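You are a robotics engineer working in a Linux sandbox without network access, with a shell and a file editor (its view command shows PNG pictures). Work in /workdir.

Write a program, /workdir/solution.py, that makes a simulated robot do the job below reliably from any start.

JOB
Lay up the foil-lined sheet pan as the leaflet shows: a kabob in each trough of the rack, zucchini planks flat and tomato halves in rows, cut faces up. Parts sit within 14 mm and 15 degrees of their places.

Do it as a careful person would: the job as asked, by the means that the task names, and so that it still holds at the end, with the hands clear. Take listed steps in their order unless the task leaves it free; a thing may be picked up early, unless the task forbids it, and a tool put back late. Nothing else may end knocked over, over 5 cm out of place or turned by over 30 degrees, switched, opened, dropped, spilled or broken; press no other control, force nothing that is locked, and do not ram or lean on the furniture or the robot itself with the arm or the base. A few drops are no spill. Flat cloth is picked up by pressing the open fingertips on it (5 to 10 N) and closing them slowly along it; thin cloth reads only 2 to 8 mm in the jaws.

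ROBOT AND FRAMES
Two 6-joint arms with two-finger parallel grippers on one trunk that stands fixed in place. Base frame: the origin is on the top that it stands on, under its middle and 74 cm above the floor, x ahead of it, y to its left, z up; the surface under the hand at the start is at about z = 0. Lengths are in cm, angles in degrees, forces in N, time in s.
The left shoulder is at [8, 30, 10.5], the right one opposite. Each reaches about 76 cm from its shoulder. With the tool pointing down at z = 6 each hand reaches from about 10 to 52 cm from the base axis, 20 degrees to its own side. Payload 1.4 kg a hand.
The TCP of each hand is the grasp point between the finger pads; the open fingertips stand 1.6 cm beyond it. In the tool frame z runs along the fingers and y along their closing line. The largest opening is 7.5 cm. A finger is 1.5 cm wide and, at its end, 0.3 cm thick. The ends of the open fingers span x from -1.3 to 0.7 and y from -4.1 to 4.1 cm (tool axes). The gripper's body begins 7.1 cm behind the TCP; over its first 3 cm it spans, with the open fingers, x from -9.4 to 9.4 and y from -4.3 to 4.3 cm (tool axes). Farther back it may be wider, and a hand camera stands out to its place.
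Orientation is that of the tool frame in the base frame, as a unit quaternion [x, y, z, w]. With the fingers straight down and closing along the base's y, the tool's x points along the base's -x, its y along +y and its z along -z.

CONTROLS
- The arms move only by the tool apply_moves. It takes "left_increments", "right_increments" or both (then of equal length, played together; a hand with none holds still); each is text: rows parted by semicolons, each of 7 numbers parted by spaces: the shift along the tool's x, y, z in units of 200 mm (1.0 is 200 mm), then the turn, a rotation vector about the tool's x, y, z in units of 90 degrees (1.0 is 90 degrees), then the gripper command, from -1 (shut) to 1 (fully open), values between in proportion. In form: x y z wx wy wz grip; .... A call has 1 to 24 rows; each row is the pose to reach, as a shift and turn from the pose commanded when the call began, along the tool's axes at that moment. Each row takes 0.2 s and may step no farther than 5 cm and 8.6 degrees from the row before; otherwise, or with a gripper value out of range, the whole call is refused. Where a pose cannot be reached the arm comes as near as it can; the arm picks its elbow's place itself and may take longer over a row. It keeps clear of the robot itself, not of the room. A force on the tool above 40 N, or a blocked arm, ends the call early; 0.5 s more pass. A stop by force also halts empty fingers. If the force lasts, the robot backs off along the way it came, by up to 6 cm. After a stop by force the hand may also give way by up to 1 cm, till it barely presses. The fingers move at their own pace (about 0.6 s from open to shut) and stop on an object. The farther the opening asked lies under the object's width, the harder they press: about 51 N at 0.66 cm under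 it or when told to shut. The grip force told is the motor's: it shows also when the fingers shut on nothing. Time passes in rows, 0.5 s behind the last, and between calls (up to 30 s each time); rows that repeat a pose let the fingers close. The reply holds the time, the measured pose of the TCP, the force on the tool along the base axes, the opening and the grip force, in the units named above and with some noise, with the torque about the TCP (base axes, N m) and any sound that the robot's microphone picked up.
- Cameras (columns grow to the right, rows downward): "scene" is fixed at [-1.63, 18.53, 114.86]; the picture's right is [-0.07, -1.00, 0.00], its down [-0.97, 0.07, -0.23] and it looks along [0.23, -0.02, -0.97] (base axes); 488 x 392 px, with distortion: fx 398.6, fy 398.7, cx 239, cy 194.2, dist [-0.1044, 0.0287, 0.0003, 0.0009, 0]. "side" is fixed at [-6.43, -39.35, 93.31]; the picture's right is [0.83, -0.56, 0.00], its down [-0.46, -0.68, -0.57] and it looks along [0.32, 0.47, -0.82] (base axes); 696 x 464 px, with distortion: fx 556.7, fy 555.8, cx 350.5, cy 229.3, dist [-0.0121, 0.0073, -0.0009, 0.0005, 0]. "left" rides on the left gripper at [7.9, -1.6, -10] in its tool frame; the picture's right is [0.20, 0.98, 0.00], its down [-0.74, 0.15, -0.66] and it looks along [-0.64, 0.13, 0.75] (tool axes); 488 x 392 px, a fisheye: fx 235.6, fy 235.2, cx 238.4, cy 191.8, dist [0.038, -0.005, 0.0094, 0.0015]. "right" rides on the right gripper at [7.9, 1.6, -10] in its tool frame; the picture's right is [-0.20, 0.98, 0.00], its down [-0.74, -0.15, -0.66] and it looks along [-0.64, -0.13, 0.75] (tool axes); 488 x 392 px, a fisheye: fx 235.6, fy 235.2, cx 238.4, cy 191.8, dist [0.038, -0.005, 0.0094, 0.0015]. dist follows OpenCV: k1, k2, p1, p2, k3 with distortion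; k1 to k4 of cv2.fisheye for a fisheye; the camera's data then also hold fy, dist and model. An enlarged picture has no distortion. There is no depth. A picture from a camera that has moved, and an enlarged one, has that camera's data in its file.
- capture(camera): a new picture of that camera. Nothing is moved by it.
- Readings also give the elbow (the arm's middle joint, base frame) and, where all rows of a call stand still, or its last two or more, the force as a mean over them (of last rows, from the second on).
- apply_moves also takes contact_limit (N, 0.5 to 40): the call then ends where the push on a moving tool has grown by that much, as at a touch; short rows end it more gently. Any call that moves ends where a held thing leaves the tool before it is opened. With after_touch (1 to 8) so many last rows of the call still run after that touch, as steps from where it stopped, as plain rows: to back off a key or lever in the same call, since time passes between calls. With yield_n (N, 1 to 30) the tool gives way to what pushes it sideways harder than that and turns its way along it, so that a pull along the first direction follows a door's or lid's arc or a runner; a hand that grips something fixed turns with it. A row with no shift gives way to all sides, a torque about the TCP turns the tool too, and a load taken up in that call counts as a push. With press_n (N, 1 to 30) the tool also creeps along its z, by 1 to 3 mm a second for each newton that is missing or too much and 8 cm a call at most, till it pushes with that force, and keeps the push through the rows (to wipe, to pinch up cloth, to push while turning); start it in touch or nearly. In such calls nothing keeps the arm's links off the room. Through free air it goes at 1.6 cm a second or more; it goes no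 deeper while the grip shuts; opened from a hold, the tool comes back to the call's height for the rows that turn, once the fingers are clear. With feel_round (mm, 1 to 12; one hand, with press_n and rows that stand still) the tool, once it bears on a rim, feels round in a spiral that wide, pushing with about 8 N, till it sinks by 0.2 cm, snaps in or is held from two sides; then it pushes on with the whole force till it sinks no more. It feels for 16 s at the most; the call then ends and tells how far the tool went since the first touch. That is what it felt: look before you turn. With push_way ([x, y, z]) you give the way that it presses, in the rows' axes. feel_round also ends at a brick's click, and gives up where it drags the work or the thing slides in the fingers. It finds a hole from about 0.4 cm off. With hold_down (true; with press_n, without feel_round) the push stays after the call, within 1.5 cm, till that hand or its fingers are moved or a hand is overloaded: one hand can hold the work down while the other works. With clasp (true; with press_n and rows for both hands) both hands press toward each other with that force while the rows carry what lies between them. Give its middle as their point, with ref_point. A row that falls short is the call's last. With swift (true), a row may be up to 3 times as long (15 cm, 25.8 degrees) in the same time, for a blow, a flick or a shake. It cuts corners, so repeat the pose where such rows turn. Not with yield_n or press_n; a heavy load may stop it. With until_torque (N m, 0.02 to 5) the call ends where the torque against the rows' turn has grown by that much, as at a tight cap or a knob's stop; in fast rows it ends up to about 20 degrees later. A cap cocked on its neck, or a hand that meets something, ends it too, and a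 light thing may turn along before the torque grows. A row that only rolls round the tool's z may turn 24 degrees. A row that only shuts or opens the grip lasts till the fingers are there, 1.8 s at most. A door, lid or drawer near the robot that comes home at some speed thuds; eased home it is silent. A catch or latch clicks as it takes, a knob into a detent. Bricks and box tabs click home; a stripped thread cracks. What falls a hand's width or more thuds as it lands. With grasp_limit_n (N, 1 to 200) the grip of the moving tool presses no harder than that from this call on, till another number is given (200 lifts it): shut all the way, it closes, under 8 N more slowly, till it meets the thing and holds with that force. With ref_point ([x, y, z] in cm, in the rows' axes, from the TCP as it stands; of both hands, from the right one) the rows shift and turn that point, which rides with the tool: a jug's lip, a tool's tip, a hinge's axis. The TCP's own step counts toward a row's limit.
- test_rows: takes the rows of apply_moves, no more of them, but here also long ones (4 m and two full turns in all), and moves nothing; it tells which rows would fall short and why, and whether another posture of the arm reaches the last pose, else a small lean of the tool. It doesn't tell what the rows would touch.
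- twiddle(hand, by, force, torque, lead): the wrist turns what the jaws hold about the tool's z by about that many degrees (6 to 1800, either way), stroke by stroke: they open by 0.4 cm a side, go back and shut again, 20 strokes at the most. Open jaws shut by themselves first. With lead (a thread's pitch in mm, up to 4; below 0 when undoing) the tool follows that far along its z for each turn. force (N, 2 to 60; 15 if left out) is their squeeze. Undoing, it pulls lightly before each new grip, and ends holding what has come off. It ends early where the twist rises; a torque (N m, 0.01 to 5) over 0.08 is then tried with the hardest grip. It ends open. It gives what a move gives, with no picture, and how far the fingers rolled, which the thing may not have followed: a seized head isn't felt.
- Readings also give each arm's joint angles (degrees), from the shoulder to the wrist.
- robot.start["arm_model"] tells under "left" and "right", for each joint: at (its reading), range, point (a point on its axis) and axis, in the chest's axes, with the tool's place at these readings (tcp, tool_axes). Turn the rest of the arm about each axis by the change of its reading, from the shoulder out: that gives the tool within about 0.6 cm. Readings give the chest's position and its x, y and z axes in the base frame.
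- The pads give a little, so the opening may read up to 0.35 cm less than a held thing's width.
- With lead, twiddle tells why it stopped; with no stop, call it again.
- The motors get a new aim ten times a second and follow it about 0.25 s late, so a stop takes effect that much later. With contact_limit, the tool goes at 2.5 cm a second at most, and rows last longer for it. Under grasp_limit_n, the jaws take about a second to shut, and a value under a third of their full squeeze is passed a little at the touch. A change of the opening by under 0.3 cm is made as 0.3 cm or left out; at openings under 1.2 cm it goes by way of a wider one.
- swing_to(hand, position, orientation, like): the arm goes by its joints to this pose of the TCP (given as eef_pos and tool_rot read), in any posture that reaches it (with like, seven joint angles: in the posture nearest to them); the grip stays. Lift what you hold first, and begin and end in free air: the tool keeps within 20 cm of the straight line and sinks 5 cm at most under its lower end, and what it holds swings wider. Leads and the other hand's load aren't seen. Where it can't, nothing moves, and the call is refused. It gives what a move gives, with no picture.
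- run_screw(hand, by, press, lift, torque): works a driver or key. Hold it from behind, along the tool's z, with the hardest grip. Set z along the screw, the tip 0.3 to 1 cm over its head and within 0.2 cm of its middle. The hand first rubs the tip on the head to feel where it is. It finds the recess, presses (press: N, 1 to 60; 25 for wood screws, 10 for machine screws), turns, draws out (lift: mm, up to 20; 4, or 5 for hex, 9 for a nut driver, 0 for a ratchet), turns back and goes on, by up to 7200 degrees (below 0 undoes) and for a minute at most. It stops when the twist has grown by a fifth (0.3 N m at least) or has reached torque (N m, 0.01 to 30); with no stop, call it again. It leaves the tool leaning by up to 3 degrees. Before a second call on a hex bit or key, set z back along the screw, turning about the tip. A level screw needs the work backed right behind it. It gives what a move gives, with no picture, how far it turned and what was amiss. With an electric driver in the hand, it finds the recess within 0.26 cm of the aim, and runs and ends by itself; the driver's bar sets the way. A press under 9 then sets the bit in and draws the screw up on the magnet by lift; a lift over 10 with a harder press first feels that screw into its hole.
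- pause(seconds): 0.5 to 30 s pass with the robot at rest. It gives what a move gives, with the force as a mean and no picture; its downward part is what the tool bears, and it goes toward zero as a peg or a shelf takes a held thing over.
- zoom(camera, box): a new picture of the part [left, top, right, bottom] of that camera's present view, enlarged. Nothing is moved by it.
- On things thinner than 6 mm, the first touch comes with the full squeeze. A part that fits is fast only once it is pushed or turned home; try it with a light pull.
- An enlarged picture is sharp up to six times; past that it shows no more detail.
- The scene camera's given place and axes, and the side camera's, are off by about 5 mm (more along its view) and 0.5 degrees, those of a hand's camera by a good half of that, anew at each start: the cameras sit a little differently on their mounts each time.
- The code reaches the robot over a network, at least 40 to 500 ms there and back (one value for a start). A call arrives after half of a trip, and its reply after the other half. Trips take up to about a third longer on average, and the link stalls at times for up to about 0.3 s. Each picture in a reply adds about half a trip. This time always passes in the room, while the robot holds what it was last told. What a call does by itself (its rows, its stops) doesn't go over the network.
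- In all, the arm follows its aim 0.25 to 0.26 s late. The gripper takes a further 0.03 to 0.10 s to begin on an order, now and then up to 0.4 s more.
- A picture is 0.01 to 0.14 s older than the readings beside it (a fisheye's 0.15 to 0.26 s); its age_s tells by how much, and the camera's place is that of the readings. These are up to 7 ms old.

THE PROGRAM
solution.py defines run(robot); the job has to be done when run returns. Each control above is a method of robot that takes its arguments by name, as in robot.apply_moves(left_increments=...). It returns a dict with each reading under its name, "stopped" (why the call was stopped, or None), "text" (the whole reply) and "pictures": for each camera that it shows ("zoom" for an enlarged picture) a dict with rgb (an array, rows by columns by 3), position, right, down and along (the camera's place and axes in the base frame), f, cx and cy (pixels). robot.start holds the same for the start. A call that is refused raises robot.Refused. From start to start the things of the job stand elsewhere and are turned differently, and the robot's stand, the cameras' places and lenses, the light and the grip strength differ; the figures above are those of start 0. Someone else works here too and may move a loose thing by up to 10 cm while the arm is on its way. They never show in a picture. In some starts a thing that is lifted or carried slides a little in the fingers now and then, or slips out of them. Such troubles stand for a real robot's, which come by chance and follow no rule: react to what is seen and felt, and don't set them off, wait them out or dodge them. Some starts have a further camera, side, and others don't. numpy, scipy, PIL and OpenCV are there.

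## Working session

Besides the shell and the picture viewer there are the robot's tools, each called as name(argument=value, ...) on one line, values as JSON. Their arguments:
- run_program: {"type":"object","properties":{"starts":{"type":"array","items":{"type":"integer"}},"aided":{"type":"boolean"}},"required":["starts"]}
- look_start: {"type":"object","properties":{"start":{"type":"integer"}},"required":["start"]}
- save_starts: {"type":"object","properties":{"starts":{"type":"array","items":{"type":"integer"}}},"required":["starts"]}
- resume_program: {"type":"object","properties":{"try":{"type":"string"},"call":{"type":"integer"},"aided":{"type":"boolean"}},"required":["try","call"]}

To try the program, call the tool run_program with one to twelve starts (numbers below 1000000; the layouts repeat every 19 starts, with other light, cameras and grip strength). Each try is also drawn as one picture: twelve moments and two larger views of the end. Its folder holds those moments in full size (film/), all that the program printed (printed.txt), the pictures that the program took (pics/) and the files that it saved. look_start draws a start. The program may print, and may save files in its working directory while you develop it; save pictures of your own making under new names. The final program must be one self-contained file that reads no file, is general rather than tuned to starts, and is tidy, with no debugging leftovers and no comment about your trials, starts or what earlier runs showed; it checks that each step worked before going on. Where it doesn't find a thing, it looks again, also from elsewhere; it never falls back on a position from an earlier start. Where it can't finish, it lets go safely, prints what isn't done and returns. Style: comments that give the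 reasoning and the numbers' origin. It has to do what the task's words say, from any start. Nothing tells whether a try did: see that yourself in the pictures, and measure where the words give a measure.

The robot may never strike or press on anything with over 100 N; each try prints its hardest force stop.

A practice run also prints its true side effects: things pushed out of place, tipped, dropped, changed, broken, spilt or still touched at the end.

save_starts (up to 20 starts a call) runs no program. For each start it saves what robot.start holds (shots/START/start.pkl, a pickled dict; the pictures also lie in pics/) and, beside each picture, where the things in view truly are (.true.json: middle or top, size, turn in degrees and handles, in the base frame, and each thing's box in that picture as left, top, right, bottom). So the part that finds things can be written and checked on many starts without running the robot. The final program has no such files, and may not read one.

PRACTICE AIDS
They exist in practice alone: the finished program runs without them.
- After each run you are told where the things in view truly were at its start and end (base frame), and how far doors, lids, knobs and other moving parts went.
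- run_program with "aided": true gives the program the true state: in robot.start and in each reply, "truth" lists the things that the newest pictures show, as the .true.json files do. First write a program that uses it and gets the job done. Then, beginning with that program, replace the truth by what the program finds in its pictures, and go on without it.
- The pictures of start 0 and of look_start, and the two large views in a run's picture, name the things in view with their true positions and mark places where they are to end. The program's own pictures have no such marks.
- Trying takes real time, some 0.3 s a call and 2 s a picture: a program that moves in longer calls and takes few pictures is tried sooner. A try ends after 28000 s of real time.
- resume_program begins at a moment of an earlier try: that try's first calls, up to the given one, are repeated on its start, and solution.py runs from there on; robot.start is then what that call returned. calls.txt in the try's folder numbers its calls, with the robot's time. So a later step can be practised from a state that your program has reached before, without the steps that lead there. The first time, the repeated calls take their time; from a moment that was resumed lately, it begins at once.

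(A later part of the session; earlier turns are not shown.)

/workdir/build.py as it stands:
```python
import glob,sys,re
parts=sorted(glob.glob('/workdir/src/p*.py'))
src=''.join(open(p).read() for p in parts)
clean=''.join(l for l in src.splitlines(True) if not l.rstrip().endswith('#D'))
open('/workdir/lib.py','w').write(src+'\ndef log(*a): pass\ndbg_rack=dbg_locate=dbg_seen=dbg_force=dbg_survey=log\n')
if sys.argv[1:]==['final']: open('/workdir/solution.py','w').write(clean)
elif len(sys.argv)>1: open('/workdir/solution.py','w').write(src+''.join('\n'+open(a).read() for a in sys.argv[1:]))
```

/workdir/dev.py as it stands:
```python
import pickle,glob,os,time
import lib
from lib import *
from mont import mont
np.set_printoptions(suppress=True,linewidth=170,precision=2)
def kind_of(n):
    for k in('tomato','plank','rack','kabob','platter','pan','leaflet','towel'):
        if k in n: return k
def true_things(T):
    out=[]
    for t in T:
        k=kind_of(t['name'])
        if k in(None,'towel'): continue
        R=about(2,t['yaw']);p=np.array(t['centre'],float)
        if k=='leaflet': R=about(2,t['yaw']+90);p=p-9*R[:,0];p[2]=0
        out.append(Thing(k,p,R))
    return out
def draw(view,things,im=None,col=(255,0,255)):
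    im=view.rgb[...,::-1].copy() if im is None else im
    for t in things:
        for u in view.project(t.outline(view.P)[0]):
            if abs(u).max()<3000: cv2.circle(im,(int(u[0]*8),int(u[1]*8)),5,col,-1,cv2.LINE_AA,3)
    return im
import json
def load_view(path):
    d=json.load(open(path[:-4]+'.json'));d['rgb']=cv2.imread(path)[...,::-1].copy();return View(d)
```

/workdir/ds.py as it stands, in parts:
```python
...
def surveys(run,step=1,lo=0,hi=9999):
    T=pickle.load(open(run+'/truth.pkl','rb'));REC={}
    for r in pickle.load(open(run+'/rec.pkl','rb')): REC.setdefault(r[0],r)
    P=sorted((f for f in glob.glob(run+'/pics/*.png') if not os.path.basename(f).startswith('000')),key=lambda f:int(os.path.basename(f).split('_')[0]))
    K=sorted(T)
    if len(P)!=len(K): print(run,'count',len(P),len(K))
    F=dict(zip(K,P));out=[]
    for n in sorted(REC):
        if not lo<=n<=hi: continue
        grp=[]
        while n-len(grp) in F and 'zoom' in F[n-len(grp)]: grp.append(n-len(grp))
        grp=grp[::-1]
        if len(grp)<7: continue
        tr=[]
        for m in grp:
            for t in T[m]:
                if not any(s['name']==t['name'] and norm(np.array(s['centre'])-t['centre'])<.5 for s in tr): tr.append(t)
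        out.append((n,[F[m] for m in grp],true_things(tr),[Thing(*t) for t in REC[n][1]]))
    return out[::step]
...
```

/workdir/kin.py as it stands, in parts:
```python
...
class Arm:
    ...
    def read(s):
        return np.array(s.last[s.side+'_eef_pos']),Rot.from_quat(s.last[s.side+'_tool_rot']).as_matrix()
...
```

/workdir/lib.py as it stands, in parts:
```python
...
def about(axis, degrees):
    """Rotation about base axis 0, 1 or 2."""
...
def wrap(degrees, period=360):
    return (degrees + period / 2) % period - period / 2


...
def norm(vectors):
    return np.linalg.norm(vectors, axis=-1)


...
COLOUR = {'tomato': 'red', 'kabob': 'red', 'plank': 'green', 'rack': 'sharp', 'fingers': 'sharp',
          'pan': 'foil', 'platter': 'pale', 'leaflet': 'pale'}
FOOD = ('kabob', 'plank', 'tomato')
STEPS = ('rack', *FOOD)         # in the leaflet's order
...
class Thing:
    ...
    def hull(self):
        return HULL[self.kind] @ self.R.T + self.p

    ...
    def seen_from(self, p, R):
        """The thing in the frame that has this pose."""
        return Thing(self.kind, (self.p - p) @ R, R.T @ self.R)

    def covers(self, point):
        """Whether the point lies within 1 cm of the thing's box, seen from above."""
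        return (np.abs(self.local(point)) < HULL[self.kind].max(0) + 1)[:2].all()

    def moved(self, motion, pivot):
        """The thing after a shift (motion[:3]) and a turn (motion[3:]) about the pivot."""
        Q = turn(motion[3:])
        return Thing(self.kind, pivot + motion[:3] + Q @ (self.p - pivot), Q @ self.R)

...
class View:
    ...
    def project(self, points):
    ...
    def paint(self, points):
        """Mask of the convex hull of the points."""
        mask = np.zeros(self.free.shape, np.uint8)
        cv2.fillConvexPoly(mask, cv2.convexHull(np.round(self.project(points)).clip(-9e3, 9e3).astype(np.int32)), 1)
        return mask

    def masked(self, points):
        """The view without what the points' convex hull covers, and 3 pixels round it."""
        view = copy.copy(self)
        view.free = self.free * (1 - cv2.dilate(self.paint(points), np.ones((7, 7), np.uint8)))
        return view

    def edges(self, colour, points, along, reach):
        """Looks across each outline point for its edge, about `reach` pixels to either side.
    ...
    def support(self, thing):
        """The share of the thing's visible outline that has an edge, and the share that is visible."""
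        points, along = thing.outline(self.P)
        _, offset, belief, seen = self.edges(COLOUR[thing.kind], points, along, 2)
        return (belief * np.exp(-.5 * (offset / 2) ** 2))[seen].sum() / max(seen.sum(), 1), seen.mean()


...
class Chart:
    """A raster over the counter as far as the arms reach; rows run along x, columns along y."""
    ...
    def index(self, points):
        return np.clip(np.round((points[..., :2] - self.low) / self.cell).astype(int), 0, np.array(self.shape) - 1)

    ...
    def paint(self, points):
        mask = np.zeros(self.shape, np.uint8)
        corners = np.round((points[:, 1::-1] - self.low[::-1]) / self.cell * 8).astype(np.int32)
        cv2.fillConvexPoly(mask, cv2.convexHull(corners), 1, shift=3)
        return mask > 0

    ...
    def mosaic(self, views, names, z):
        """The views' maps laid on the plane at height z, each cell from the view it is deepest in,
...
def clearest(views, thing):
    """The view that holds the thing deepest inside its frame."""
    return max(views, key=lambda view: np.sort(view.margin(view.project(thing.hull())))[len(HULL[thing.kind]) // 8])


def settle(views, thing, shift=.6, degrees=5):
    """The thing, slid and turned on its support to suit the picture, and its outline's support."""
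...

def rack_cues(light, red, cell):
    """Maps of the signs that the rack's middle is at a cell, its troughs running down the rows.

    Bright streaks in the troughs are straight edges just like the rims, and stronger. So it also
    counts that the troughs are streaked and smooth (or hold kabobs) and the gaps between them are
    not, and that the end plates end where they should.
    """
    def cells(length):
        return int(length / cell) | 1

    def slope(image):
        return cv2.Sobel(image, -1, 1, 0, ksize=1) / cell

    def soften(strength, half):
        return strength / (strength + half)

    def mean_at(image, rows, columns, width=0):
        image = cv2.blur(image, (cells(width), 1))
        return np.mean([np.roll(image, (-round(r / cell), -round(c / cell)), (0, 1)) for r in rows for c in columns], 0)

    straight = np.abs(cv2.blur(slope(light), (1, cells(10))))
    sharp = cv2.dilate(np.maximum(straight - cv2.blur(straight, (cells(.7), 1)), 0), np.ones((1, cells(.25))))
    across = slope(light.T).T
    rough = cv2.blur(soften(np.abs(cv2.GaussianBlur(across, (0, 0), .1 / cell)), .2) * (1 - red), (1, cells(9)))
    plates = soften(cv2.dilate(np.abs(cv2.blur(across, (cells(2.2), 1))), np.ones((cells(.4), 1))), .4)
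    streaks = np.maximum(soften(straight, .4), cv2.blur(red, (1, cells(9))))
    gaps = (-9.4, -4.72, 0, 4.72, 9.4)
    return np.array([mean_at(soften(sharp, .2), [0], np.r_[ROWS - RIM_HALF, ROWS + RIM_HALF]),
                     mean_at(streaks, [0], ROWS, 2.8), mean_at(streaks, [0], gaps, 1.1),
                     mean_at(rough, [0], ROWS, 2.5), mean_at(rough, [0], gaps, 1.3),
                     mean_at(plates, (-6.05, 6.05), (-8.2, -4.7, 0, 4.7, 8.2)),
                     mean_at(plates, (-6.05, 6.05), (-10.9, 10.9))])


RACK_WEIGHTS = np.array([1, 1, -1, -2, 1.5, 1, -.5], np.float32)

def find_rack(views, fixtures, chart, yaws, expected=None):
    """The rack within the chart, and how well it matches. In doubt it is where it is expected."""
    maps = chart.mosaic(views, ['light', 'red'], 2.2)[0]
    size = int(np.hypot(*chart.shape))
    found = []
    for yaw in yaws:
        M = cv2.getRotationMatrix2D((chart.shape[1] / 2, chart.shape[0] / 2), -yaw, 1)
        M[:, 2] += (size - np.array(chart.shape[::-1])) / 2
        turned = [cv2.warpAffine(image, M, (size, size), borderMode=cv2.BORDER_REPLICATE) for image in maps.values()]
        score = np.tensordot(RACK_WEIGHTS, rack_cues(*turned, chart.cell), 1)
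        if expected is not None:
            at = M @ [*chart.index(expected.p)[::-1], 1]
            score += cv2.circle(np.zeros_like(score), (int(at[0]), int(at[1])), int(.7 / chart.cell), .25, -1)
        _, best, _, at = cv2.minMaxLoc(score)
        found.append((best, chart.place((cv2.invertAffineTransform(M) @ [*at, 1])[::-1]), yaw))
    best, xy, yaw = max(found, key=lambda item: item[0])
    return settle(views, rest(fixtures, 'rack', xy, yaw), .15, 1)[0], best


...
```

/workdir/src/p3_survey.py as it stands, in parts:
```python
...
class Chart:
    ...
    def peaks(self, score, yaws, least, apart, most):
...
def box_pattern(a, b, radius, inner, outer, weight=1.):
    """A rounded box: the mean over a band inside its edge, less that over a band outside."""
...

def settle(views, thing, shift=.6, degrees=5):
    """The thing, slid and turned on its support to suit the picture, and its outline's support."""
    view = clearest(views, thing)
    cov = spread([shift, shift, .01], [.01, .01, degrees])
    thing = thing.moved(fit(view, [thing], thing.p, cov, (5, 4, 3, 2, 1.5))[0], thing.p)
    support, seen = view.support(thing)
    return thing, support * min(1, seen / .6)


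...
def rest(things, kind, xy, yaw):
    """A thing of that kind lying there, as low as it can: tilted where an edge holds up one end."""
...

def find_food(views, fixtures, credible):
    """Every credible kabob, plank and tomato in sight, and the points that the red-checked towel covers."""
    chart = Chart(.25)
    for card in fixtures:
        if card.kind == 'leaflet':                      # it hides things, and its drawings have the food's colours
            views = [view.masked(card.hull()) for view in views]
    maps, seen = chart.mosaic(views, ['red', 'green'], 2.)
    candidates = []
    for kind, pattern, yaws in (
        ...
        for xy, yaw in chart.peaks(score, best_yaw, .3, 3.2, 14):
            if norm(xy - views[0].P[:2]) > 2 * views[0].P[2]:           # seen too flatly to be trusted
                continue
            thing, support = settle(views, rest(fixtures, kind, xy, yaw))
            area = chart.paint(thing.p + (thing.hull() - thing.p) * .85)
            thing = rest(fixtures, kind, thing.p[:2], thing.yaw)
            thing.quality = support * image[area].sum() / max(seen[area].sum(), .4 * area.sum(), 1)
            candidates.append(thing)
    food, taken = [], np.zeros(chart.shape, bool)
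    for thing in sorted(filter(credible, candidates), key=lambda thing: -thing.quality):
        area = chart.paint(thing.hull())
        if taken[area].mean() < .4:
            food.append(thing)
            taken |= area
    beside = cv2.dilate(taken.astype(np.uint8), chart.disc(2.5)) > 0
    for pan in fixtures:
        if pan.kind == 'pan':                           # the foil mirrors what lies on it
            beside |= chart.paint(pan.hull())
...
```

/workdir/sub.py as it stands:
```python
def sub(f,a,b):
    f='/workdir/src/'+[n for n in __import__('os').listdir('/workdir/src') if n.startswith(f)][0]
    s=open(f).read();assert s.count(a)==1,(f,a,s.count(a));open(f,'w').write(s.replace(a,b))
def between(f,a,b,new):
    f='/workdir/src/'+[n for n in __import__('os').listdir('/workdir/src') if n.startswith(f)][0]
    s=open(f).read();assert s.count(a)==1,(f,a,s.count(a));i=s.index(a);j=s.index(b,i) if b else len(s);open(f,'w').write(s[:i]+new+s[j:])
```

```bash
cd /workdir; python3 - <<'E'
from sub import *
s=open('ds.py').read()
s=s.replace("K=sorted(T)","K=[int(l.split()[0]) for l in open(run+'/calls.txt') if l.split()[3] in('zoom','capture')]")
open('ds.py','w').write(s)
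E
python3 ds.py runs/056_* runs/049_* | cut -c1-400
```

```text
runs/056_start243 61 [(11, 7), (40, 7), (74, 7), (110, 7), (144, 7), (176, 7), (211, 7), (244, 7), (282, 7), (327, 7), (373, 7), (421, 7), (485, 7), (538, 7), (589, 7), (638, 7), (709, 7), (763, 7), (800, 7), (832, 7), (853, 7), (877, 7), (898, 7), (921, 7), (942, 7), (963, 7), (984, 7), (1005, 7), (1027, 7), (1048, 7)]
runs/056_start252 31 [(11, 7), (40, 7), (73, 7), (106, 7), (139, 7), (175, 7), (211, 7), (245, 7), (283, 7), (316, 7), (335, 7), (367, 7), (399, 7), (418, 7), (439, 7), (458, 7), (477, 7), (498, 7), (517, 7), (538, 7), (559, 7), (580, 7), (601, 7), (631, 7), (652, 7), (684, 7), (721, 7), (744, 7), (774, 7), (793, 7)]
runs/056_start256 61 [(11, 7), (40, 7), (66, 7), (96, 7), (127, 7), (158, 7), (190, 7), (209, 7), (241, 7), (274, 7), (304, 7), (331, 7), (358, 7), (397, 7), (428, 7), (455, 7), (485, 7), (516, 7), (546, 7), (578, 7), (613, 7), (649, 7), (684, 7), (718, 7), (744, 7), (782, 7), (814, 7), (853, 7), (888, 7), (920, 7)]
runs/049_start64 17 [(10, 7), (38, 7), (69, 7), (88, 7), (121, 7), (156, 7), (191, 7), (223, 7), (256, 7), (287, 7), (318, 7), (351, 7), (383, 7), (418, 7), (456, 7), (491, 7), (527, 7)]
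runs/049_start65 15 [(10, 7), (38, 7), (67, 7), (103, 7), (135, 7), (166, 7), (199, 7), (230, 7), (264, 7), (297, 7), (328, 7), (366, 7), (401, 7), (434, 7), (467, 7)]
runs/049_start70 19 [(10, 7), (38, 7), (70, 7), (104, 7), (138, 7), (170, 7), (204, 7), (235, 7), (267, 7), (308, 7), (346, 7), (385, 7), (427, 7), (462, 7), (517, 7), (547, 7), (568, 7), (597, 7), (662, 7)]
runs/049_start76 14 [(11, 7), (39, 7), (69, 7), (100, 7), (129, 7), (163, 7), (198, 7), (229, 7), (261, 7), (291, 7), (321, 7), (357, 7), (388, 7), (426, 7)]
```

```bash
cd /workdir; cat > r1.py <<'E'
"""rack estimate against truth on saved surveys"""
from ds import *
import sys
for run in sys.argv[2:]:
    E=[];M=[]
    for n,fs,th,rec in surveys(run,int(sys.argv[1]),60,900):
        pt=[t for t in th if t.kind=='pan'][0];rt=[t for t in th if t.kind=='rack']
        fx=[t for t in rec if t.kind in('pan','platter','leaflet')];ps=fx[0]
        if not rt or not pt.covers(rt[0].p): continue
        q=rt[0].seen_from(pt.p,pt.R);ex=Thing('rack',ps.p+ps.R@q.p,ps.R@q.R)
        close=load_view(fs[6])
        rack,match=find_rack([close],fx,Chart(.08,ex.p[:2]-16,ex.p[:2]+16),ex.yaw+np.arange(-4,4.1,.8),None)
        E.append([*(rack.p-ex.p)[:2],wrap(rack.yaw-ex.yaw,180)]);M.append(match)
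    E=np.array(E);print(run[5:],'dx',E[:,0].round(1),'\n   dy',E[:,1].round(1),'\n   yaw max %.1f'%abs(E[:,2]).max(),'match',np.array(M).round(1))
E
python3 build.py; python3 r1.py 2 runs/056_* runs/049_start6*
python3 - <<'E'
from sub import *
sub('p3','def rack_cues(light, red, cell):','def rack_cues(light, red, high, cell):')
sub('p3','''    across = slope(light.T).T
    rough = cv2.blur(soften(np.abs(cv2.GaussianBlur(across, (0, 0), .1 / cell)), .2) * (1 - red), (1, cells(9)))
    plates = soften(cv2.dilate(np.abs(cv2.blur(across, (cells(2.2), 1))), np.ones((cells(.4), 1))), .4)''','''    rough = cv2.blur(soften(np.abs(cv2.GaussianBlur(slope(light.T).T, (0, 0), .1 / cell)), .2) * (1 - red), (1, cells(9)))
    plates = soften(cv2.dilate(np.abs(cv2.blur(slope(high.T).T, (cells(2.2), 1))), np.ones((cells(.4), 1))), .4)''')
sub('p3','''    maps = chart.mosaic(views, ['light', 'red'], 2.2)[0]
''','''    # Laid on the heights of the troughs' rims and of the end plates' upper edges.
    maps = *chart.mosaic(views, ['light', 'red'], 2.05)[0].values(), chart.mosaic(views, ['light'], 3.1)[0]['light']
''')
sub('p3','for image in maps.values()]','for image in maps]')
E
python3 build.py; echo NEW; python3 r1.py 2 runs/056_* runs/049_start6*
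```

```text
056_start243 dx [-0.1  0.   0.1  1.   0.9  0.8  0.9  0.   0.1  0.2  0.2] 
   dy [ 1.5 -0.4 -0.4 -1.1 -0.9 -0.8 -1.  -0.3 -0.2 -0.2 -0.8] 
   yaw max 3.2 match [1.8 1.8 1.8 1.8 1.9 1.8 1.8 1.8 2.2 2.2 2.2]
056_start252 dx [-0.5 -0.1  0.1  0.1  0.1  0.1  0.1  0.   0.1  0.   0.   0.   0.1  0.1  0.1] 
   dy [ 1.2 -0.7 -0.5 -0.5 -0.5 -0.6 -0.5 -0.5 -0.5 -0.5 -0.7 -0.5 -0.8 -0.9 -0.9] 
   yaw max 3.3 match [1.7 1.7 2.  2.  1.9 2.  2.  2.  2.  2.  2.  2.  2.  2.  2. ]
056_start256 dx [-0.1 -0.2 -0.2  1.1  1.3 -0.2 -0.2 -0.1  0.6  0.6 -0.1  0.6 -0.1] 
   dy [0.5 0.4 0.4 1.7 1.7 0.5 0.5 0.5 0.5 0.6 0.5 0.5 0.5] 
   yaw max 3.7 match [1.7 1.7 1.8 2.  2.  1.8 1.9 1.9 2.  2.  1.9 2.1 1.9]
049_start64 dx [-0.2 -0.1 -0.1  0.1 -0.1 -0.1 -0.1 -0.1] 
   dy [ 0.  -0.  -0.   0.1  0.  -0.   0.  -0. ] 
   yaw max 2.6 match [2.  2.2 2.  2.  2.  2.  2.  2. ]
049_start65 dx [-0.2 -0.1 -0.1 -0.1 -0.1 -0.1 -0.1] 
   dy [0.2 0.1 0.1 0.2 0.1 0.2 0.1] 
   yaw max 0.4 match [2.2 2.2 2.3 2.3 2.3 2.3 2.3]
NEW
056_start243 dx [0.1 0.  0.1 0.1 0.1 0.  0.  0.1 0.1 0.1 0.1] 
   dy [-0.1 -0.2 -0.2 -0.2 -0.2 -0.2 -0.2 -0.3 -0.   0.   0. ] 
   yaw max 1.3 match [1.9 1.9 1.9 1.9 1.9 1.8 1.9 1.9 2.2 2.2 2.2]
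056_start252 dx [-0.1 -0.1 -0.   0.   0.  -0.1 -0.  -0.1 -0.  -0.1 -0.1 -0.1 -0.1 -0.1  0.3] 
   dy [-0.  -0.2 -0.1 -0.  -0.1 -0.1 -0.1 -0.  -0.1 -0.1 -0.1 -0.  -0.1 -0.1 -0.3] 
   yaw max 3.9 match [1.7 1.7 1.9 1.9 2.  1.9 1.9 1.9 1.9 1.9 1.9 1.9 1.9 1.9 1.9]
056_start256 dx [0.2 0.1 0.1 1.1 1.3 0.1 0.1 0.1 0.5 0.6 0.1 0.6 0.2] 
   dy [-0.2 -0.2 -0.3  1.2  1.  -0.3 -0.3 -0.3  1.2  1.4 -0.2  1.4 -0.2] 
   yaw max 2.7 match [1.8 1.8 1.9 2.  2.  1.8 2.  1.8 2.  2.1 1.9 2.1 1.9]
049_start64 dx [-0.2 -0.1 -0.1 -0.1  0.6  0.6  0.6  0.6] 
   dy [-0.  -0.  -0.1 -0.   0.   0.   0.   0. ] 
   yaw max 2.3 match [1.9 2.  1.9 2.  2.  2.  2.  2. ]
049_start65 dx [-0.2 -0.1 -0.1 -0.1 -0.1 -0.1 -0.1] 
   dy [0.2 0.2 0.2 0.2 0.2 0.2 0.2] 
   yaw max 0.5 match [2.2 2.2 2.3 2.3 2.3 2.3 2.3]
```

```bash
cd /workdir; cat > r2.py <<'E'
from ds import *
ims=[]
for run,N in (('runs/056_start256',(190,304,358,613)),('runs/049_start64',(351,)),('runs/056_start252',(793,))):
    for n,fs,th,rec in surveys(run):
        if n not in N: continue
        pt=[t for t in th if t.kind=='pan'][0];rt=[t for t in th if t.kind=='rack']
        fx=[t for t in rec if t.kind in('pan','platter','leaflet')];ps=fx[0]
        q=rt[0].seen_from(pt.p,pt.R);ex=Thing('rack',ps.p+ps.R@q.p,ps.R@q.R)
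        close=load_view(fs[6])
        rack,match=find_rack([close],fx,Chart(.08,ex.p[:2]-16,ex.p[:2]+16),ex.yaw+np.arange(-4,4.1,.8),None)
        print(run,n,(rack.p-ex.p).round(1),rack.yaw-ex.yaw)
        ims.append(draw(close,[rack],draw(close,[ex],col=(0,255,0))))
cv2.imwrite('/tmp/a.png',np.vstack([np.hstack(ims[:3]),np.hstack(ims[3:6])]))
E
python3 r2.py
```

```text
runs/056_start256 190 [ 0.1 -0.2  0. ] 0.3292460272043911
runs/056_start256 304 [1.1 1.2 1. ] 1.2826128413687172
runs/056_start256 358 [1.3 1.  1. ] 2.6994966650751593
runs/056_start256 613 [0.5 1.2 1. ] -0.5211957661987867
runs/049_start64 351 [ 0.3  0.2 -0. ] 3.3574819259034996
runs/056_start252 793 [ 0.4 -0.9  0.1] 3.90512056120032
```

View /tmp/a.png

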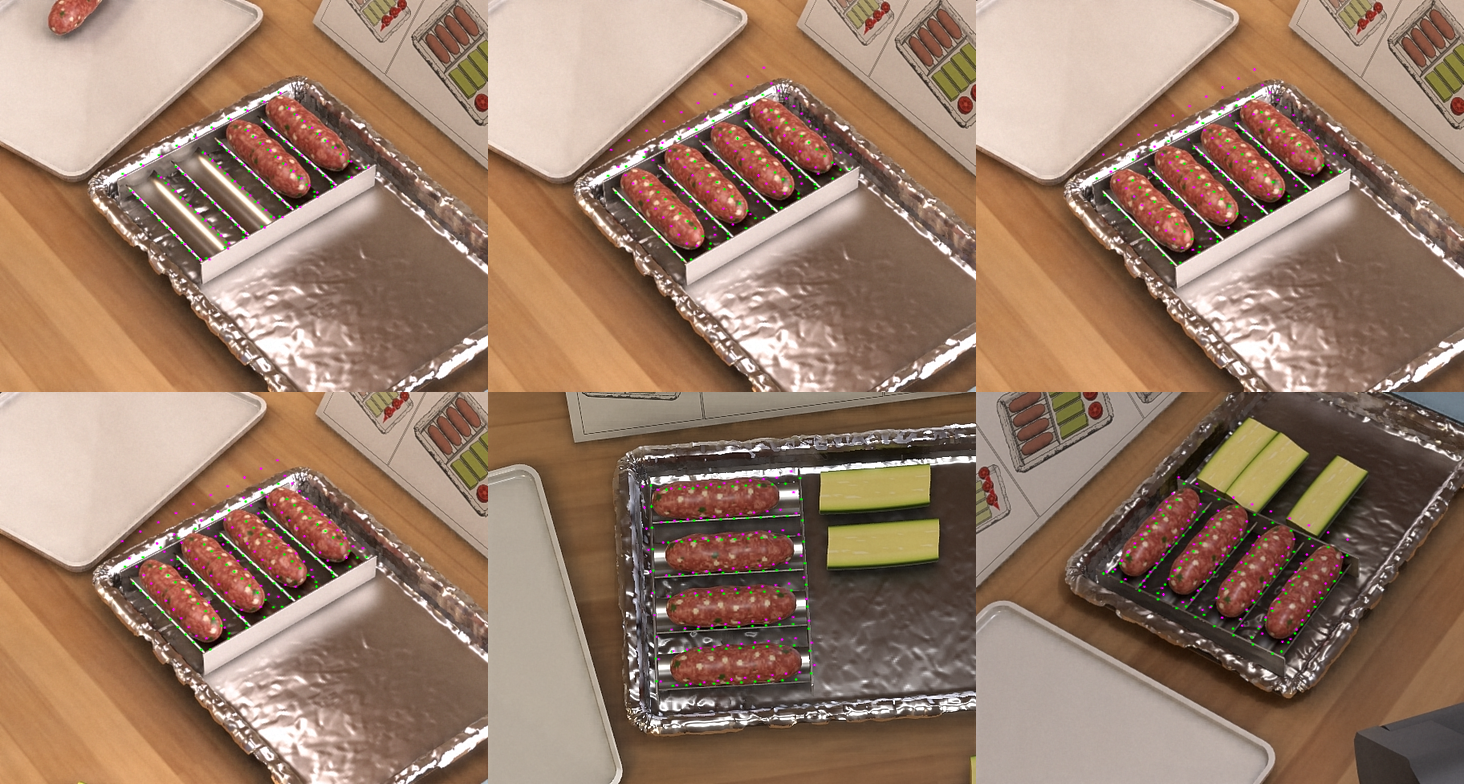

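```bash
cd /workdir; python3 - <<'E'
from sub import *
sub('p3','def rack_cues(light, red, high, cell):','def rack_cues(light, red, high_light, high_red, cell):')
sub('p3','slope(high.T).T','slope(high_light.T).T')
sub('p3','cv2.blur(red, (1, cells(9))))','cv2.blur(high_red, (1, cells(9))))')
sub('p3','''    # Laid on the heights of the troughs' rims and of the end plates' upper edges.
    maps = *chart.mosaic(views, ['light', 'red'], 2.05)[0].values(), chart.mosaic(views, ['light'], 3.1)[0]['light']
''','''    # At the height of the troughs' rims, and at that of the kabobs and the end plates' upper edges.
    maps = [image for z in (2.05, 3.05) for image in chart.mosaic(views, ['light', 'red'], z)[0].values()]
''')
sub('p3','''            at = M @ [*chart.index(expected.p)[::-1], 1]
            score += cv2.circle(np.zeros_like(score), (int(at[0]), int(at[1])), int(.7 / chart.cell), .25, -1)
''','''            away = norm(np.indices(score.shape).T - M @ [*chart.index(expected.p)[::-1], 1]) * chart.cell
            score += AMP * np.exp(-(away / SIG) ** 2 - ((yaw - expected.yaw) / 2.5) ** 2)
''')
sub('p3','RACK_WEIGHTS = ','AMP, SIG = .3, .6\nRACK_WEIGHTS = ')
E
python3 build.py
cat > r1.py <<'E'
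"""rack estimate against truth on saved surveys"""
from ds import *
import sys
rng=np.random.default_rng(1)
D=[]
for run in sys.argv[2:]:
    for n,fs,th,rec in surveys(run,int(sys.argv[1]),60,900):
        pt=[t for t in th if t.kind=='pan'][0];rt=[t for t in th if t.kind=='rack']
        fx=[t for t in rec if t.kind in('pan','platter','leaflet')];ps=fx[0]
        if not rt or not pt.covers(rt[0].p): continue
        q=rt[0].seen_from(pt.p,pt.R);D.append((run[5:]+':%d'%n,load_view(fs[6]),fx,Thing('rack',ps.p+ps.R@q.p,ps.R@q.R)))
print(len(D))
for amp,sig,off in ((0,1,0),(.3,.6,.15),(.3,.6,1.2),(.2,.5,.15),(.2,.5,1.2)):
    lib.AMP,lib.SIG=amp,sig;E=[]
    for name,close,fx,tr in D:
        ex=Thing('rack',tr.p+off*about(2,rng.uniform(0,360))[:,0],about(2,rng.normal(0,.5))@tr.R)
        rack,match=find_rack([close],fx,Chart(.08,ex.p[:2]-16,ex.p[:2]+16),ex.yaw+np.arange(-4,4.1,.8),ex)
        E.append([norm((rack.p-tr.p)[:2]),abs(wrap(rack.yaw-tr.yaw,180))])
    E=np.array(E);print(amp,sig,off,'mean',E.mean(0),'max',E.max(0),[(D[i][0][4:],*E[i].round(1).tolist()) for i in range(len(D)) if E[i,0]>.5 or E[i,1]>2.5])
E
time python3 r1.py 3 runs/056_* runs/049_* runs/046_start58 runs/046_start6*
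```

```text
63
0 1 0 mean [0.21 0.36] max [1.54 1.41] [('start256:331', 1.5, 1.1), ('start256:814', 1.2, 0.1)]
0.3 0.6 0.15 mean [0.15 0.27] max [0.28 1.21] []
0.3 0.6 1.2 mean [0.24 0.41] max [1.2  2.27] [('start252:631', 0.7, 2.3), ('start256:331', 0.9, 0.9), ('start70:597', 1.1, 0.1), ('start58:163', 1.2, 0.4), ('start60:367', 0.9, 1.0)]
0.2 0.5 0.15 mean [0.16 0.31] max [0.28 1.07] []
0.2 0.5 1.2 mean [0.22 0.47] max [1.22 4.5 ] [('start252:283', 0.7, 4.5), ('start256:331', 1.1, 2.2), ('start256:718', 1.2, 0.9), ('start256:814', 0.8, 1.2)]
real	1m54.134s
user	3m33.500s
sys	0m9.545s
```

```bash
cd /workdir; python3 - <<'E'
from sub import *
sub('p3','AMP, SIG = .3, .6\n','')
sub('p3','AMP * np.exp(-(away / SIG) ** 2','.25 * np.exp(-(away / .55) ** 2')
E
python3 build.py
cat > r3.py <<'E'
"""tracking of laid food against truth on saved surveys"""
from ds import *
import sys
rng=np.random.default_rng(1)
def track(views,thing,others,mode):
    view=clearest(views,thing)
    if mode>=1:
        for o in others:
            if COLOUR[o.kind]==COLOUR[thing.kind] and norm(o.p-thing.p)<12: view=view.masked(o.hull())
    if mode>=2:
        h=thing.hull();view=copy.copy(view)
        view.free=view.free*(1-(view.paint(h*[1,1,-1]+[0,0,.8])>cv2.dilate(view.paint(h),np.ones((7,7),np.uint8))))
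    t,sup=settle([view],thing)
    return t,view.support(t)
for run in sys.argv[2:]:
    R={}
    for n,fs,th,rec in surveys(run,int(sys.argv[1]),200,1900):
        pt=[t for t in th if t.kind=='pan'][0]
        fx=[t for t in rec if t.kind in('pan','platter','leaflet')];ps=fx[0]
        on=[t.seen_from(pt.p,pt.R) for t in th if t.kind in FOOD and pt.covers(t.p)]
        on=[Thing(q.kind,ps.p+ps.R@q.p,ps.R@q.R) for q in on]
        V=[load_view(f) for f in fs[:6]]
        ex=[t.moved(np.r_[rng.normal(0,.15,2),0,0,0,rng.normal(0,.02)],t.p) for t in on]
        for tr,t in zip(on,ex):
            for mode in range(3):
                s,(sup,seen)=track(V,t,[o for o in ex if o is not t],mode)
                R.setdefault((t.kind,mode),[]).append([*(s.p-tr.p)[:2],norm((s.p-tr.p)[:2]),abs(wrap(s.yaw-tr.yaw,180)),sup,seen])
    for k in sorted(R):
        E=np.array(R[k]);print(run[5:],*k,len(E),'bias',E[:,:2].mean(0),'err p90 %.2f max %.2f'%(np.percentile(E[:,2],90),E[:,2].max()),'yaw %.0f'%E[:,3].max(),'sup min %.2f med %.2f'%(E[:,4].min(),np.median(E[:,4])),'seen min %.2f'%E[:,5].min())
E
time python3 r3.py 3 runs/056_* runs/049_start6[45]
```

```text
056_start243 kabob 0 73 bias [0.04 0.09] err p90 0.22 max 0.27 yaw 2 sup min 0.22 med 0.75 seen min 1.00
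056_start243 kabob 1 73 bias [-0.01  0.07] err p90 0.22 max 0.32 yaw 2 sup min 0.20 med 0.73 seen min 0.44
056_start243 kabob 2 73 bias [-0.    0.06] err p90 0.23 max 0.30 yaw 2 sup min 0.20 med 0.72 seen min 0.44
056_start243 plank 0 50 bias [0.25 0.06] err p90 0.37 max 0.42 yaw 3 sup min 0.24 med 0.49 seen min 1.00
056_start243 plank 1 50 bias [0.25 0.05] err p90 0.38 max 0.47 yaw 3 sup min 0.45 med 0.67 seen min 0.24
056_start243 plank 2 50 bias [0.25 0.05] err p90 0.38 max 0.47 yaw 3 sup min 0.45 med 0.67 seen min 0.24
056_start252 kabob 0 36 bias [-0.01  0.04] err p90 0.16 max 0.20 yaw 4 sup min 0.62 med 0.72 seen min 1.00
056_start252 kabob 1 36 bias [-0.07  0.06] err p90 0.21 max 0.35 yaw 2 sup min 0.56 med 0.74 seen min 0.36
056_start252 kabob 2 36 bias [-0.06  0.04] err p90 0.20 max 0.37 yaw 2 sup min 0.59 med 0.75 seen min 0.36
056_start252 plank 0 25 bias [-0.12 -0.57] err p90 0.83 max 0.90 yaw 2 sup min 0.31 med 0.60 seen min 1.00
056_start252 plank 1 25 bias [-0.09 -0.56] err p90 0.74 max 0.77 yaw 3 sup min 0.39 med 0.87 seen min 0.17
056_start252 plank 2 25 bias [-0.09 -0.56] err p90 0.74 max 0.76 yaw 3 sup min 0.33 med 0.87 seen min 0.17
056_start256 kabob 0 62 bias [ 0.25 -0.31] err p90 0.61 max 0.67 yaw 3 sup min 0.59 med 0.85 seen min 1.00
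056_start256 kabob 1 62 bias [ 0.13 -0.26] err p90 0.49 max 0.62 yaw 2 sup min 0.61 med 0.82 seen min 0.27
056_start256 kabob 2 62 bias [ 0.13 -0.25] err p90 0.48 max 0.58 yaw 3 sup min 0.60 med 0.82 seen min 0.27
056_start256 plank 0 27 bias [0.09 0.01] err p90 0.68 max 0.72 yaw 3 sup min 0.31 med 0.55 seen min 1.00
056_start256 plank 1 27 bias [ 0.09 -0.04] err p90 0.70 max 0.73 yaw 3 sup min 0.63 med 0.84 seen min 0.24
056_start256 plank 2 27 bias [ 0.11 -0.01] err p90 0.70 max 0.73 yaw 3 sup min 0.64 med 0.80 seen min 0.24
056_start256 tomato 0 4 bias [0.22 0.13] err p90 0.29 max 0.29 yaw 1 sup min 0.70 med 0.71 seen min 1.00
056_start256 tomato 1 4 bias [0.22 0.13] err p90 0.29 max 0.29 yaw 1 sup min 0.70 med 0.71 seen min 1.00
056_start256 tomato 2 4 bias [0.22 0.13] err p90 0.29 max 0.29 yaw 1 sup min 0.71 med 0.72 seen min 1.00
049_start64 kabob 0 16 bias [-0.09  0.11] err p90 0.17 max 0.18 yaw 2 sup min 0.74 med 0.81 seen min 1.00
049_start64 kabob 1 16 bias [-0.09  0.11] err p90 0.17 max 0.18 yaw 2 sup min 0.74 med 0.81 seen min 1.00
049_start64 kabob 2 16 bias [-0.05  0.11] err p90 0.17 max 0.19 yaw 1 sup min 0.57 med 0.80 seen min 0.69
049_start64 plank 0 10 bias [-0.07  0.05] err p90 0.24 max 0.24 yaw 2 sup min 0.63 med 0.69 seen min 1.00
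049_start64 plank 1 10 bias [-0.05  0.05] err p90 0.28 max 0.29 yaw 2 sup min 0.58 med 0.66 seen min 0.84
049_start64 plank 2 10 bias [0.01 0.07] err p90 0.21 max 0.24 yaw 1 sup min 0.57 med 0.64 seen min 0.65
049_start64 tomato 0 3 bias [-0.07 -0.09] err p90 0.17 max 0.18 yaw 2 sup min 0.37 med 0.50 seen min 1.00
049_start64 tomato 1 3 bias [-0.07 -0.09] err p90 0.17 max 0.18 yaw 2 sup min 0.37 med 0.50 seen min 1.00
049_start64 tomato 2 3 bias [-0.05 -0.09] err p90 0.17 max 0.18 yaw 2 sup min 0.37 med 0.48 seen min 1.00
049_start65 kabob 0 12 bias [-0.07  0.15] err p90 0.24 max 0.26 yaw 1 sup min 0.77 med 0.83 seen min 1.00
049_start65 kabob 1 12 bias [-0.08  0.15] err p90 0.24 max 0.27 yaw 1 sup min 0.70 med 0.81 seen min 0.52
049_start65 kabob 2 12 bias [-0.07  0.14] err p90 0.24 max 0.27 yaw 1 sup min 0.70 med 0.81 seen min 0.52
049_start65 plank 0 9 bias [-0.15  0.15] err p90 0.27 max 0.30 yaw 1 sup min 0.80 med 0.86 seen min 1.00
049_start65 plank 1 9 bias [-0.13  0.15] err p90 0.30 max 0.32 yaw 1 sup min 0.68 med 0.86 seen min 0.56
049_start65 plank 2 9 bias [-0.09  0.13] err p90 0.28 max 0.30 yaw 3 sup min 0.65 med 0.85 seen min 0.52
049_start65 tomato 0 3 bias [-0.09  0.15] err p90 0.23 max 0.23 yaw 3 sup min 0.62 med 0.70 seen min 1.00
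049_start65 tomato 1 3 bias [-0.11  0.17] err p90 0.28 max 0.29 yaw 3 sup min 0.62 med 0.68 seen min 0.91
049_start65 tomato 2 3 bias [-0.09  0.15] err p90 0.25 max 0.26 yaw 3 sup min 0.61 med 0.69 seen min 0.91
real	0m15.524s
user	0m15.124s
sys	0m0.262s
```

```bash
cd /workdir; python3 - <<'E'
from sub import *
sub('p3','''def settle(views, thing, shift=.6, degrees=5):
    """The thing, slid and turned on its support to suit the picture, and its outline's support."""''','''def settle(views, thing, shift=.6, degrees=5, enough=.6):
    """The thing, slid and turned on its support to suit the picture, and its outline's support,
    which counts in full if `enough` of the outline is in sight."""''')
sub('p3','min(1, seen / .6)','min(1, seen / enough)')
between('p3','def find_food(','    food, taken = ','''def unobstructed(views, thing, laid):
    """The best view of a thing on the pan, without the neighbours that stand before it or, being
    of its colour, run into it."""
    view = clearest(views, thing)
    for other in laid:
        before = norm(other.p - view.P) < norm(thing.p - view.P) and (other.kind, thing.kind) != ('rack', 'kabob')
        if other is not thing and (before or COLOUR[other.kind] == COLOUR[thing.kind]):
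            view = view.masked(other.hull())
    return view


def find_food(views, fixtures, laid, credible):
    """Every credible kabob, plank and tomato in sight, and the points that the red-checked towel covers.

    Seen at a slant, a row of things merges into one patch. So what was laid on the pan is also
    looked for right where it was, and in doubt that sighting wins.
    """
    chart = Chart(.25)
    for card in fixtures:
        if card.kind == 'leaflet':                      # it hides things, and its drawings have the food's colours
            views = [view.masked(card.hull()) for view in views]
    maps, seen = chart.mosaic(views, ['red', 'green'], 2.)

    def rated(thing, support):
        area = chart.paint(thing.p + (thing.hull() - thing.p) * .85)
        thing = rest(fixtures, thing.kind, thing.p[:2], thing.yaw)
        thing.quality = support * maps[COLOUR[thing.kind]][area].sum() / max(seen[area].sum(), .4 * area.sum(), 1)
        return thing

    known = [rated(*settle([unobstructed(views, thing, laid)], thing, enough=.25)) for thing in laid if thing.kind in FOOD]
    candidates = list(known)
    for kind, pattern, yaws in (
            ('tomato', box_pattern(2.4, 2.4, 2.4, (-9, -.4), (.5, 1.1), .7), [0]),
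            ('kabob', box_pattern(5.2, 1.55, 1.55, (-9, -.3), (.4, 1.), .7), range(0, 180, 10)),
            ('plank', box_pattern(4.5, 1.85, .3, (-9, -.3), (.3, .9), .7), range(0, 180, 10))):
        for xy, yaw in chart.peaks(*chart.match(maps[COLOUR[kind]], pattern, 7, yaws), .3, 3.2, 14):
            if norm(xy - views[0].P[:2]) < 2 * views[0].P[2]:           # not seen too flatly to be trusted
                candidates.append(rated(*settle(views, rest(fixtures, kind, xy, yaw))))
''')
sub('p3','key=lambda thing: -thing.quality):','key=lambda thing: -thing.quality - BONUS * (thing in known)):')
sub('p3','def unobstructed(','BONUS = .1\ndef unobstructed(')
E
grep -n "food, taken" -B3 -A8 src/p3_survey.py
python3 build.py
cat > r3.py <<'E'
"""find_food with laid things against truth on saved surveys"""
from ds import *
import sys
rng=np.random.default_rng(1)
for run in sys.argv[2:]:
    R={}
    for n,fs,th,rec in surveys(run,int(sys.argv[1]),230,1900):
        pt=[t for t in th if t.kind=='pan'][0]
        fx=[t for t in rec if t.kind in('pan','platter','leaflet')];ps=fx[0]
        on=[t.seen_from(pt.p,pt.R) for t in th if t.kind in STEPS and pt.covers(t.p)]
        on=[Thing(q.kind,ps.p+ps.R@q.p,ps.R@q.R) for q in on];fx+=[t for t in on if t.kind=='rack']
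        V=[load_view(f) for f in fs[:6]]
        for mode in ('none','good','off'):
            ex=[t.moved(np.r_[rng.normal(0,.15,2),0,0,0,rng.normal(0,.02)],t.p) for t in on]
            fo=[i for i,t in enumerate(on) if t.kind in FOOD];bad=fo[rng.integers(len(fo))]
            if mode=='off': ex[bad]=on[bad].moved(np.r_[rng.uniform(1.3,2.5)*about(2,rng.uniform(0,360))[:,0],0,0,0],on[bad].p)
            cred=lambda t:t.quality>(.22 if any(o.kind==t.kind and norm(o.p-t.p)<1.2 for o in ex) else .36)
            food=[t for t in find_food(V,fx,[] if mode=='none' else ex,cred)[0] if ps.covers(t.p)];used=set()
            r=R.setdefault(mode,dict(e=[],miss=[],fake=[]))
            for i in fo:
                c=[(norm((t.p-on[i].p)[:2]),j) for j,t in enumerate(food) if t.kind==on[i].kind]
                if c and min(c)[0]<2.6:
                    used.add(min(c)[1])
                    if mode!='off' or i==bad: r['e'].append(min(c)[0])
                else: r['miss'].append((n,on[i].kind[0]))
            r['fake']+=[(n,t.kind[0],round(float(t.quality),2)) for j,t in enumerate(food) if j not in used]
    for k,r in R.items(): print(run[5:],k,len(r['e']),'err p90 %.2f top'%np.percentile(r['e'],90),np.sort(r['e'])[-3:],'miss',r['miss'][:6],'fake',r['fake'][:6])
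E
(python3 r3.py 4 runs/056_start243 runs/056_start252 >/tmp/1.txt & python3 r3.py 4 runs/056_start256 > /tmp/2.txt;python3 r3.py 1 runs/049_start64 >> /tmp/2.txt; wait; cat /tmp/1.txt /tmp/2.txt)
```

```text
248-        for xy, yaw in chart.peaks(*chart.match(maps[COLOUR[kind]], pattern, 7, yaws), .3, 3.2, 14):
249-            if norm(xy - views[0].P[:2]) < 2 * views[0].P[2]:           # not seen too flatly to be trusted
250-                candidates.append(rated(*settle(views, rest(fixtures, kind, xy, yaw))))
251:    food, taken = [], np.zeros(chart.shape, bool)
252-    for thing in sorted(filter(credible, candidates), key=lambda thing: -thing.quality - BONUS * (thing in known)):
253-        area = chart.paint(thing.hull())
254-        if taken[area].mean() < .4:
255-            food.append(thing)
256-            taken |= area
257-    beside = cv2.dilate(taken.astype(np.uint8), chart.disc(2.5)) > 0
258-    for pan in fixtures:
259-        if pan.kind == 'pan':                           # the foil mirrors what lies on it
056_start243 none 88 err p90 0.39 top [1.19 1.2  1.21] miss [(244, 'k'), (421, 'k'), (638, 'k'), (1526, 'p'), (1677, 'p')] fake []
056_start243 good 90 err p90 0.38 top [0.47 0.49 0.51] miss [(244, 'k'), (421, 'k'), (638, 'k')] fake []
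056_start243 off 10 err p90 1.05 top [0.82 0.97 1.75] miss [(244, 'k'), (421, 'k'), (638, 'k'), (921, 'p'), (1526, 'p')] fake []
056_start252 none 35 err p90 0.72 top [0.78 0.79 0.98] miss [(367, 'p'), (458, 'p'), (538, 'p'), (631, 'p')] fake [(367, 'p', 0.47), (367, 'p', 0.44), (458, 'p', 0.47), (458, 'p', 0.44), (538, 'p', 0.47), (538, 'p', 0.45)]
056_start252 good 38 err p90 0.66 top [0.67 0.68 0.98] miss [(458, 'p')] fake [(458, 'p', 0.47), (458, 'p', 0.44)]
056_start252 off 6 err p90 0.81 top [0.66 0.66 0.95] miss [(458, 'p'), (538, 'p'), (631, 'p')] fake [(458, 'p', 0.47), (458, 'p', 0.44), (538, 'p', 0.47), (538, 'p', 0.45), (631, 'p', 0.46), (631, 'p', 0.44)]
056_start256 none 75 err p90 0.58 top [0.68 0.71 0.79] miss [(1120, 'p')] fake [(1120, 'p', 0.46), (1120, 'p', 0.38), (1343, 'p', 0.51), (1448, 'p', 0.52), (1532, 'p', 0.5)]
056_start256 good 76 err p90 0.57 top [0.7  0.72 0.76] miss [] fake []
056_start256 off 13 err p90 0.77 top [0.58 0.82 0.83] miss [(1242, 'p')] fake []
049_start64 none 66 err p90 0.18 top [0.26 0.27 0.33] miss [] fake []
049_start64 good 66 err p90 0.21 top [0.28 0.28 0.29] miss [] fake []
049_start64 off 9 err p90 0.25 top [0.2  0.24 0.27] miss [] fake []
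```

```bash
cd /workdir; cat > r4.py <<'E'
from ds import *
rng=np.random.default_rng(1);ims=[]
for run,N in (('runs/056_start252',(458,538)),('runs/056_start256',(1242,))):
  for n,fs,th,rec in surveys(run):
    if n not in N: continue
    pt=[t for t in th if t.kind=='pan'][0]
    fx=[t for t in rec if t.kind in('pan','platter','leaflet')];ps=fx[0]
    on=[t.seen_from(pt.p,pt.R) for t in th if t.kind in STEPS and pt.covers(t.p)]
    on=[Thing(q.kind,ps.p+ps.R@q.p,ps.R@q.R) for q in on]
    V=[load_view(f) for f in fs[:6]]
    for k in range(3):
      ex=[t.moved(np.r_[rng.normal(0,.15,2),0,0,0,rng.normal(0,.02)],t.p) for t in on]
      for t in ex:
        if t.kind=='plank':
            v=unobstructed(V,t,ex);s,sup=settle([v],t,enough=.25);print(n,t.p,'moved',s.p-t.p,'sup',np.array(v.support(s)),round(sup,2))
    v=clearest(V,[t for t in on if t.kind=='plank'][0]);c=v.project(ps.p+[0,-4,0]).astype(int)
    im=np.hstack([draw(v,[t for t in on if t.kind=='plank']),np.dstack([v.maps['green']*255]*3).astype(np.uint8)])
    x0,y0=np.clip(c-[90,80],0,[488-180,392-160]);ims.append(cv2.resize(np.vstack([im[y0:y0+160,x0:x0+180],im[y0:y0+160,488+x0:488+x0+180]]),None,fx=2.6,fy=2.6,interpolation=cv2.INTER_CUBIC))
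cv2.imwrite('/tmp/a.png',np.hstack(ims))
E
python3 r4.py | head -20
```

```text
458 [35.37 -6.3   1.3 ] moved [-0.47 -0.49  0.  ] sup [0.86 0.46] 0.86
458 [45.14 -6.25  1.3 ] moved [ 0.18 -0.58  0.  ] sup [0.91 0.48] 0.91
458 [40.31 -5.93  1.3 ] moved [-0.04 -0.48  0.  ] sup [0.71 0.09] 0.26
458 [35.77 -6.55  1.3 ] moved [-0.78 -0.34 -0.  ] sup [0.86 0.44] 0.86
458 [45.07 -6.44  1.3 ] moved [ 0.25 -0.42  0.  ] sup [0.91 0.46] 0.91
458 [40.37 -6.12  1.3 ] moved [-0.05 -0.42  0.  ] sup [0.82 0.07] 0.24
458 [35.58 -6.55  1.3 ] moved [-0.65 -0.36 -0.  ] sup [0.87 0.46] 0.87
458 [44.89 -6.23  1.3 ] moved [ 0.42 -0.6   0.  ] sup [0.91 0.48] 0.91
458 [40.39 -5.94  1.3 ] moved [-0.05 -0.45  0.  ] sup [0.71 0.09] 0.26
538 [35.43 -6.45  1.3 ] moved [-0.48 -0.45  0.  ] sup [0.87 0.46] 0.87
538 [45.05 -6.2   1.3 ] moved [ 0.26 -0.63  0.  ] sup [0.86 0.52] 0.86
538 [40.31 -5.97  1.3 ] moved [-0.08 -0.52  0.  ] sup [0.67 0.11] 0.3
538 [35.43 -6.28  1.3 ] moved [-0.49 -0.54  0.  ] sup [0.86 0.46] 0.86
538 [45.07 -6.29  1.3 ] moved [ 0.25 -0.55  0.  ] sup [0.91 0.46] 0.91
538 [40.42 -6.28  1.3 ] moved [-0.04 -0.45  0.  ] sup [0.88 0.09] 0.33
538 [35.26 -6.29  1.3 ] moved [-0.32 -0.5   0.  ] sup [0.86 0.46] 0.86
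538 [44.92 -6.31  1.3 ] moved [ 0.39 -0.53  0.  ] sup [0.9  0.44] 0.9
538 [40.57 -6.13  1.3 ] moved [-0.06 -0.57  0.  ] sup [0.87 0.11] 0.39
1242 [35.39 -1.69  1.3 ] moved [-0.24  0.06 -0.  ] sup [0.85 0.63] 0.85
1242 [39.88 -1.76  1.3 ] moved [ 0.13 -0.16  0.  ] sup [0.71 0.22] 0.63
```

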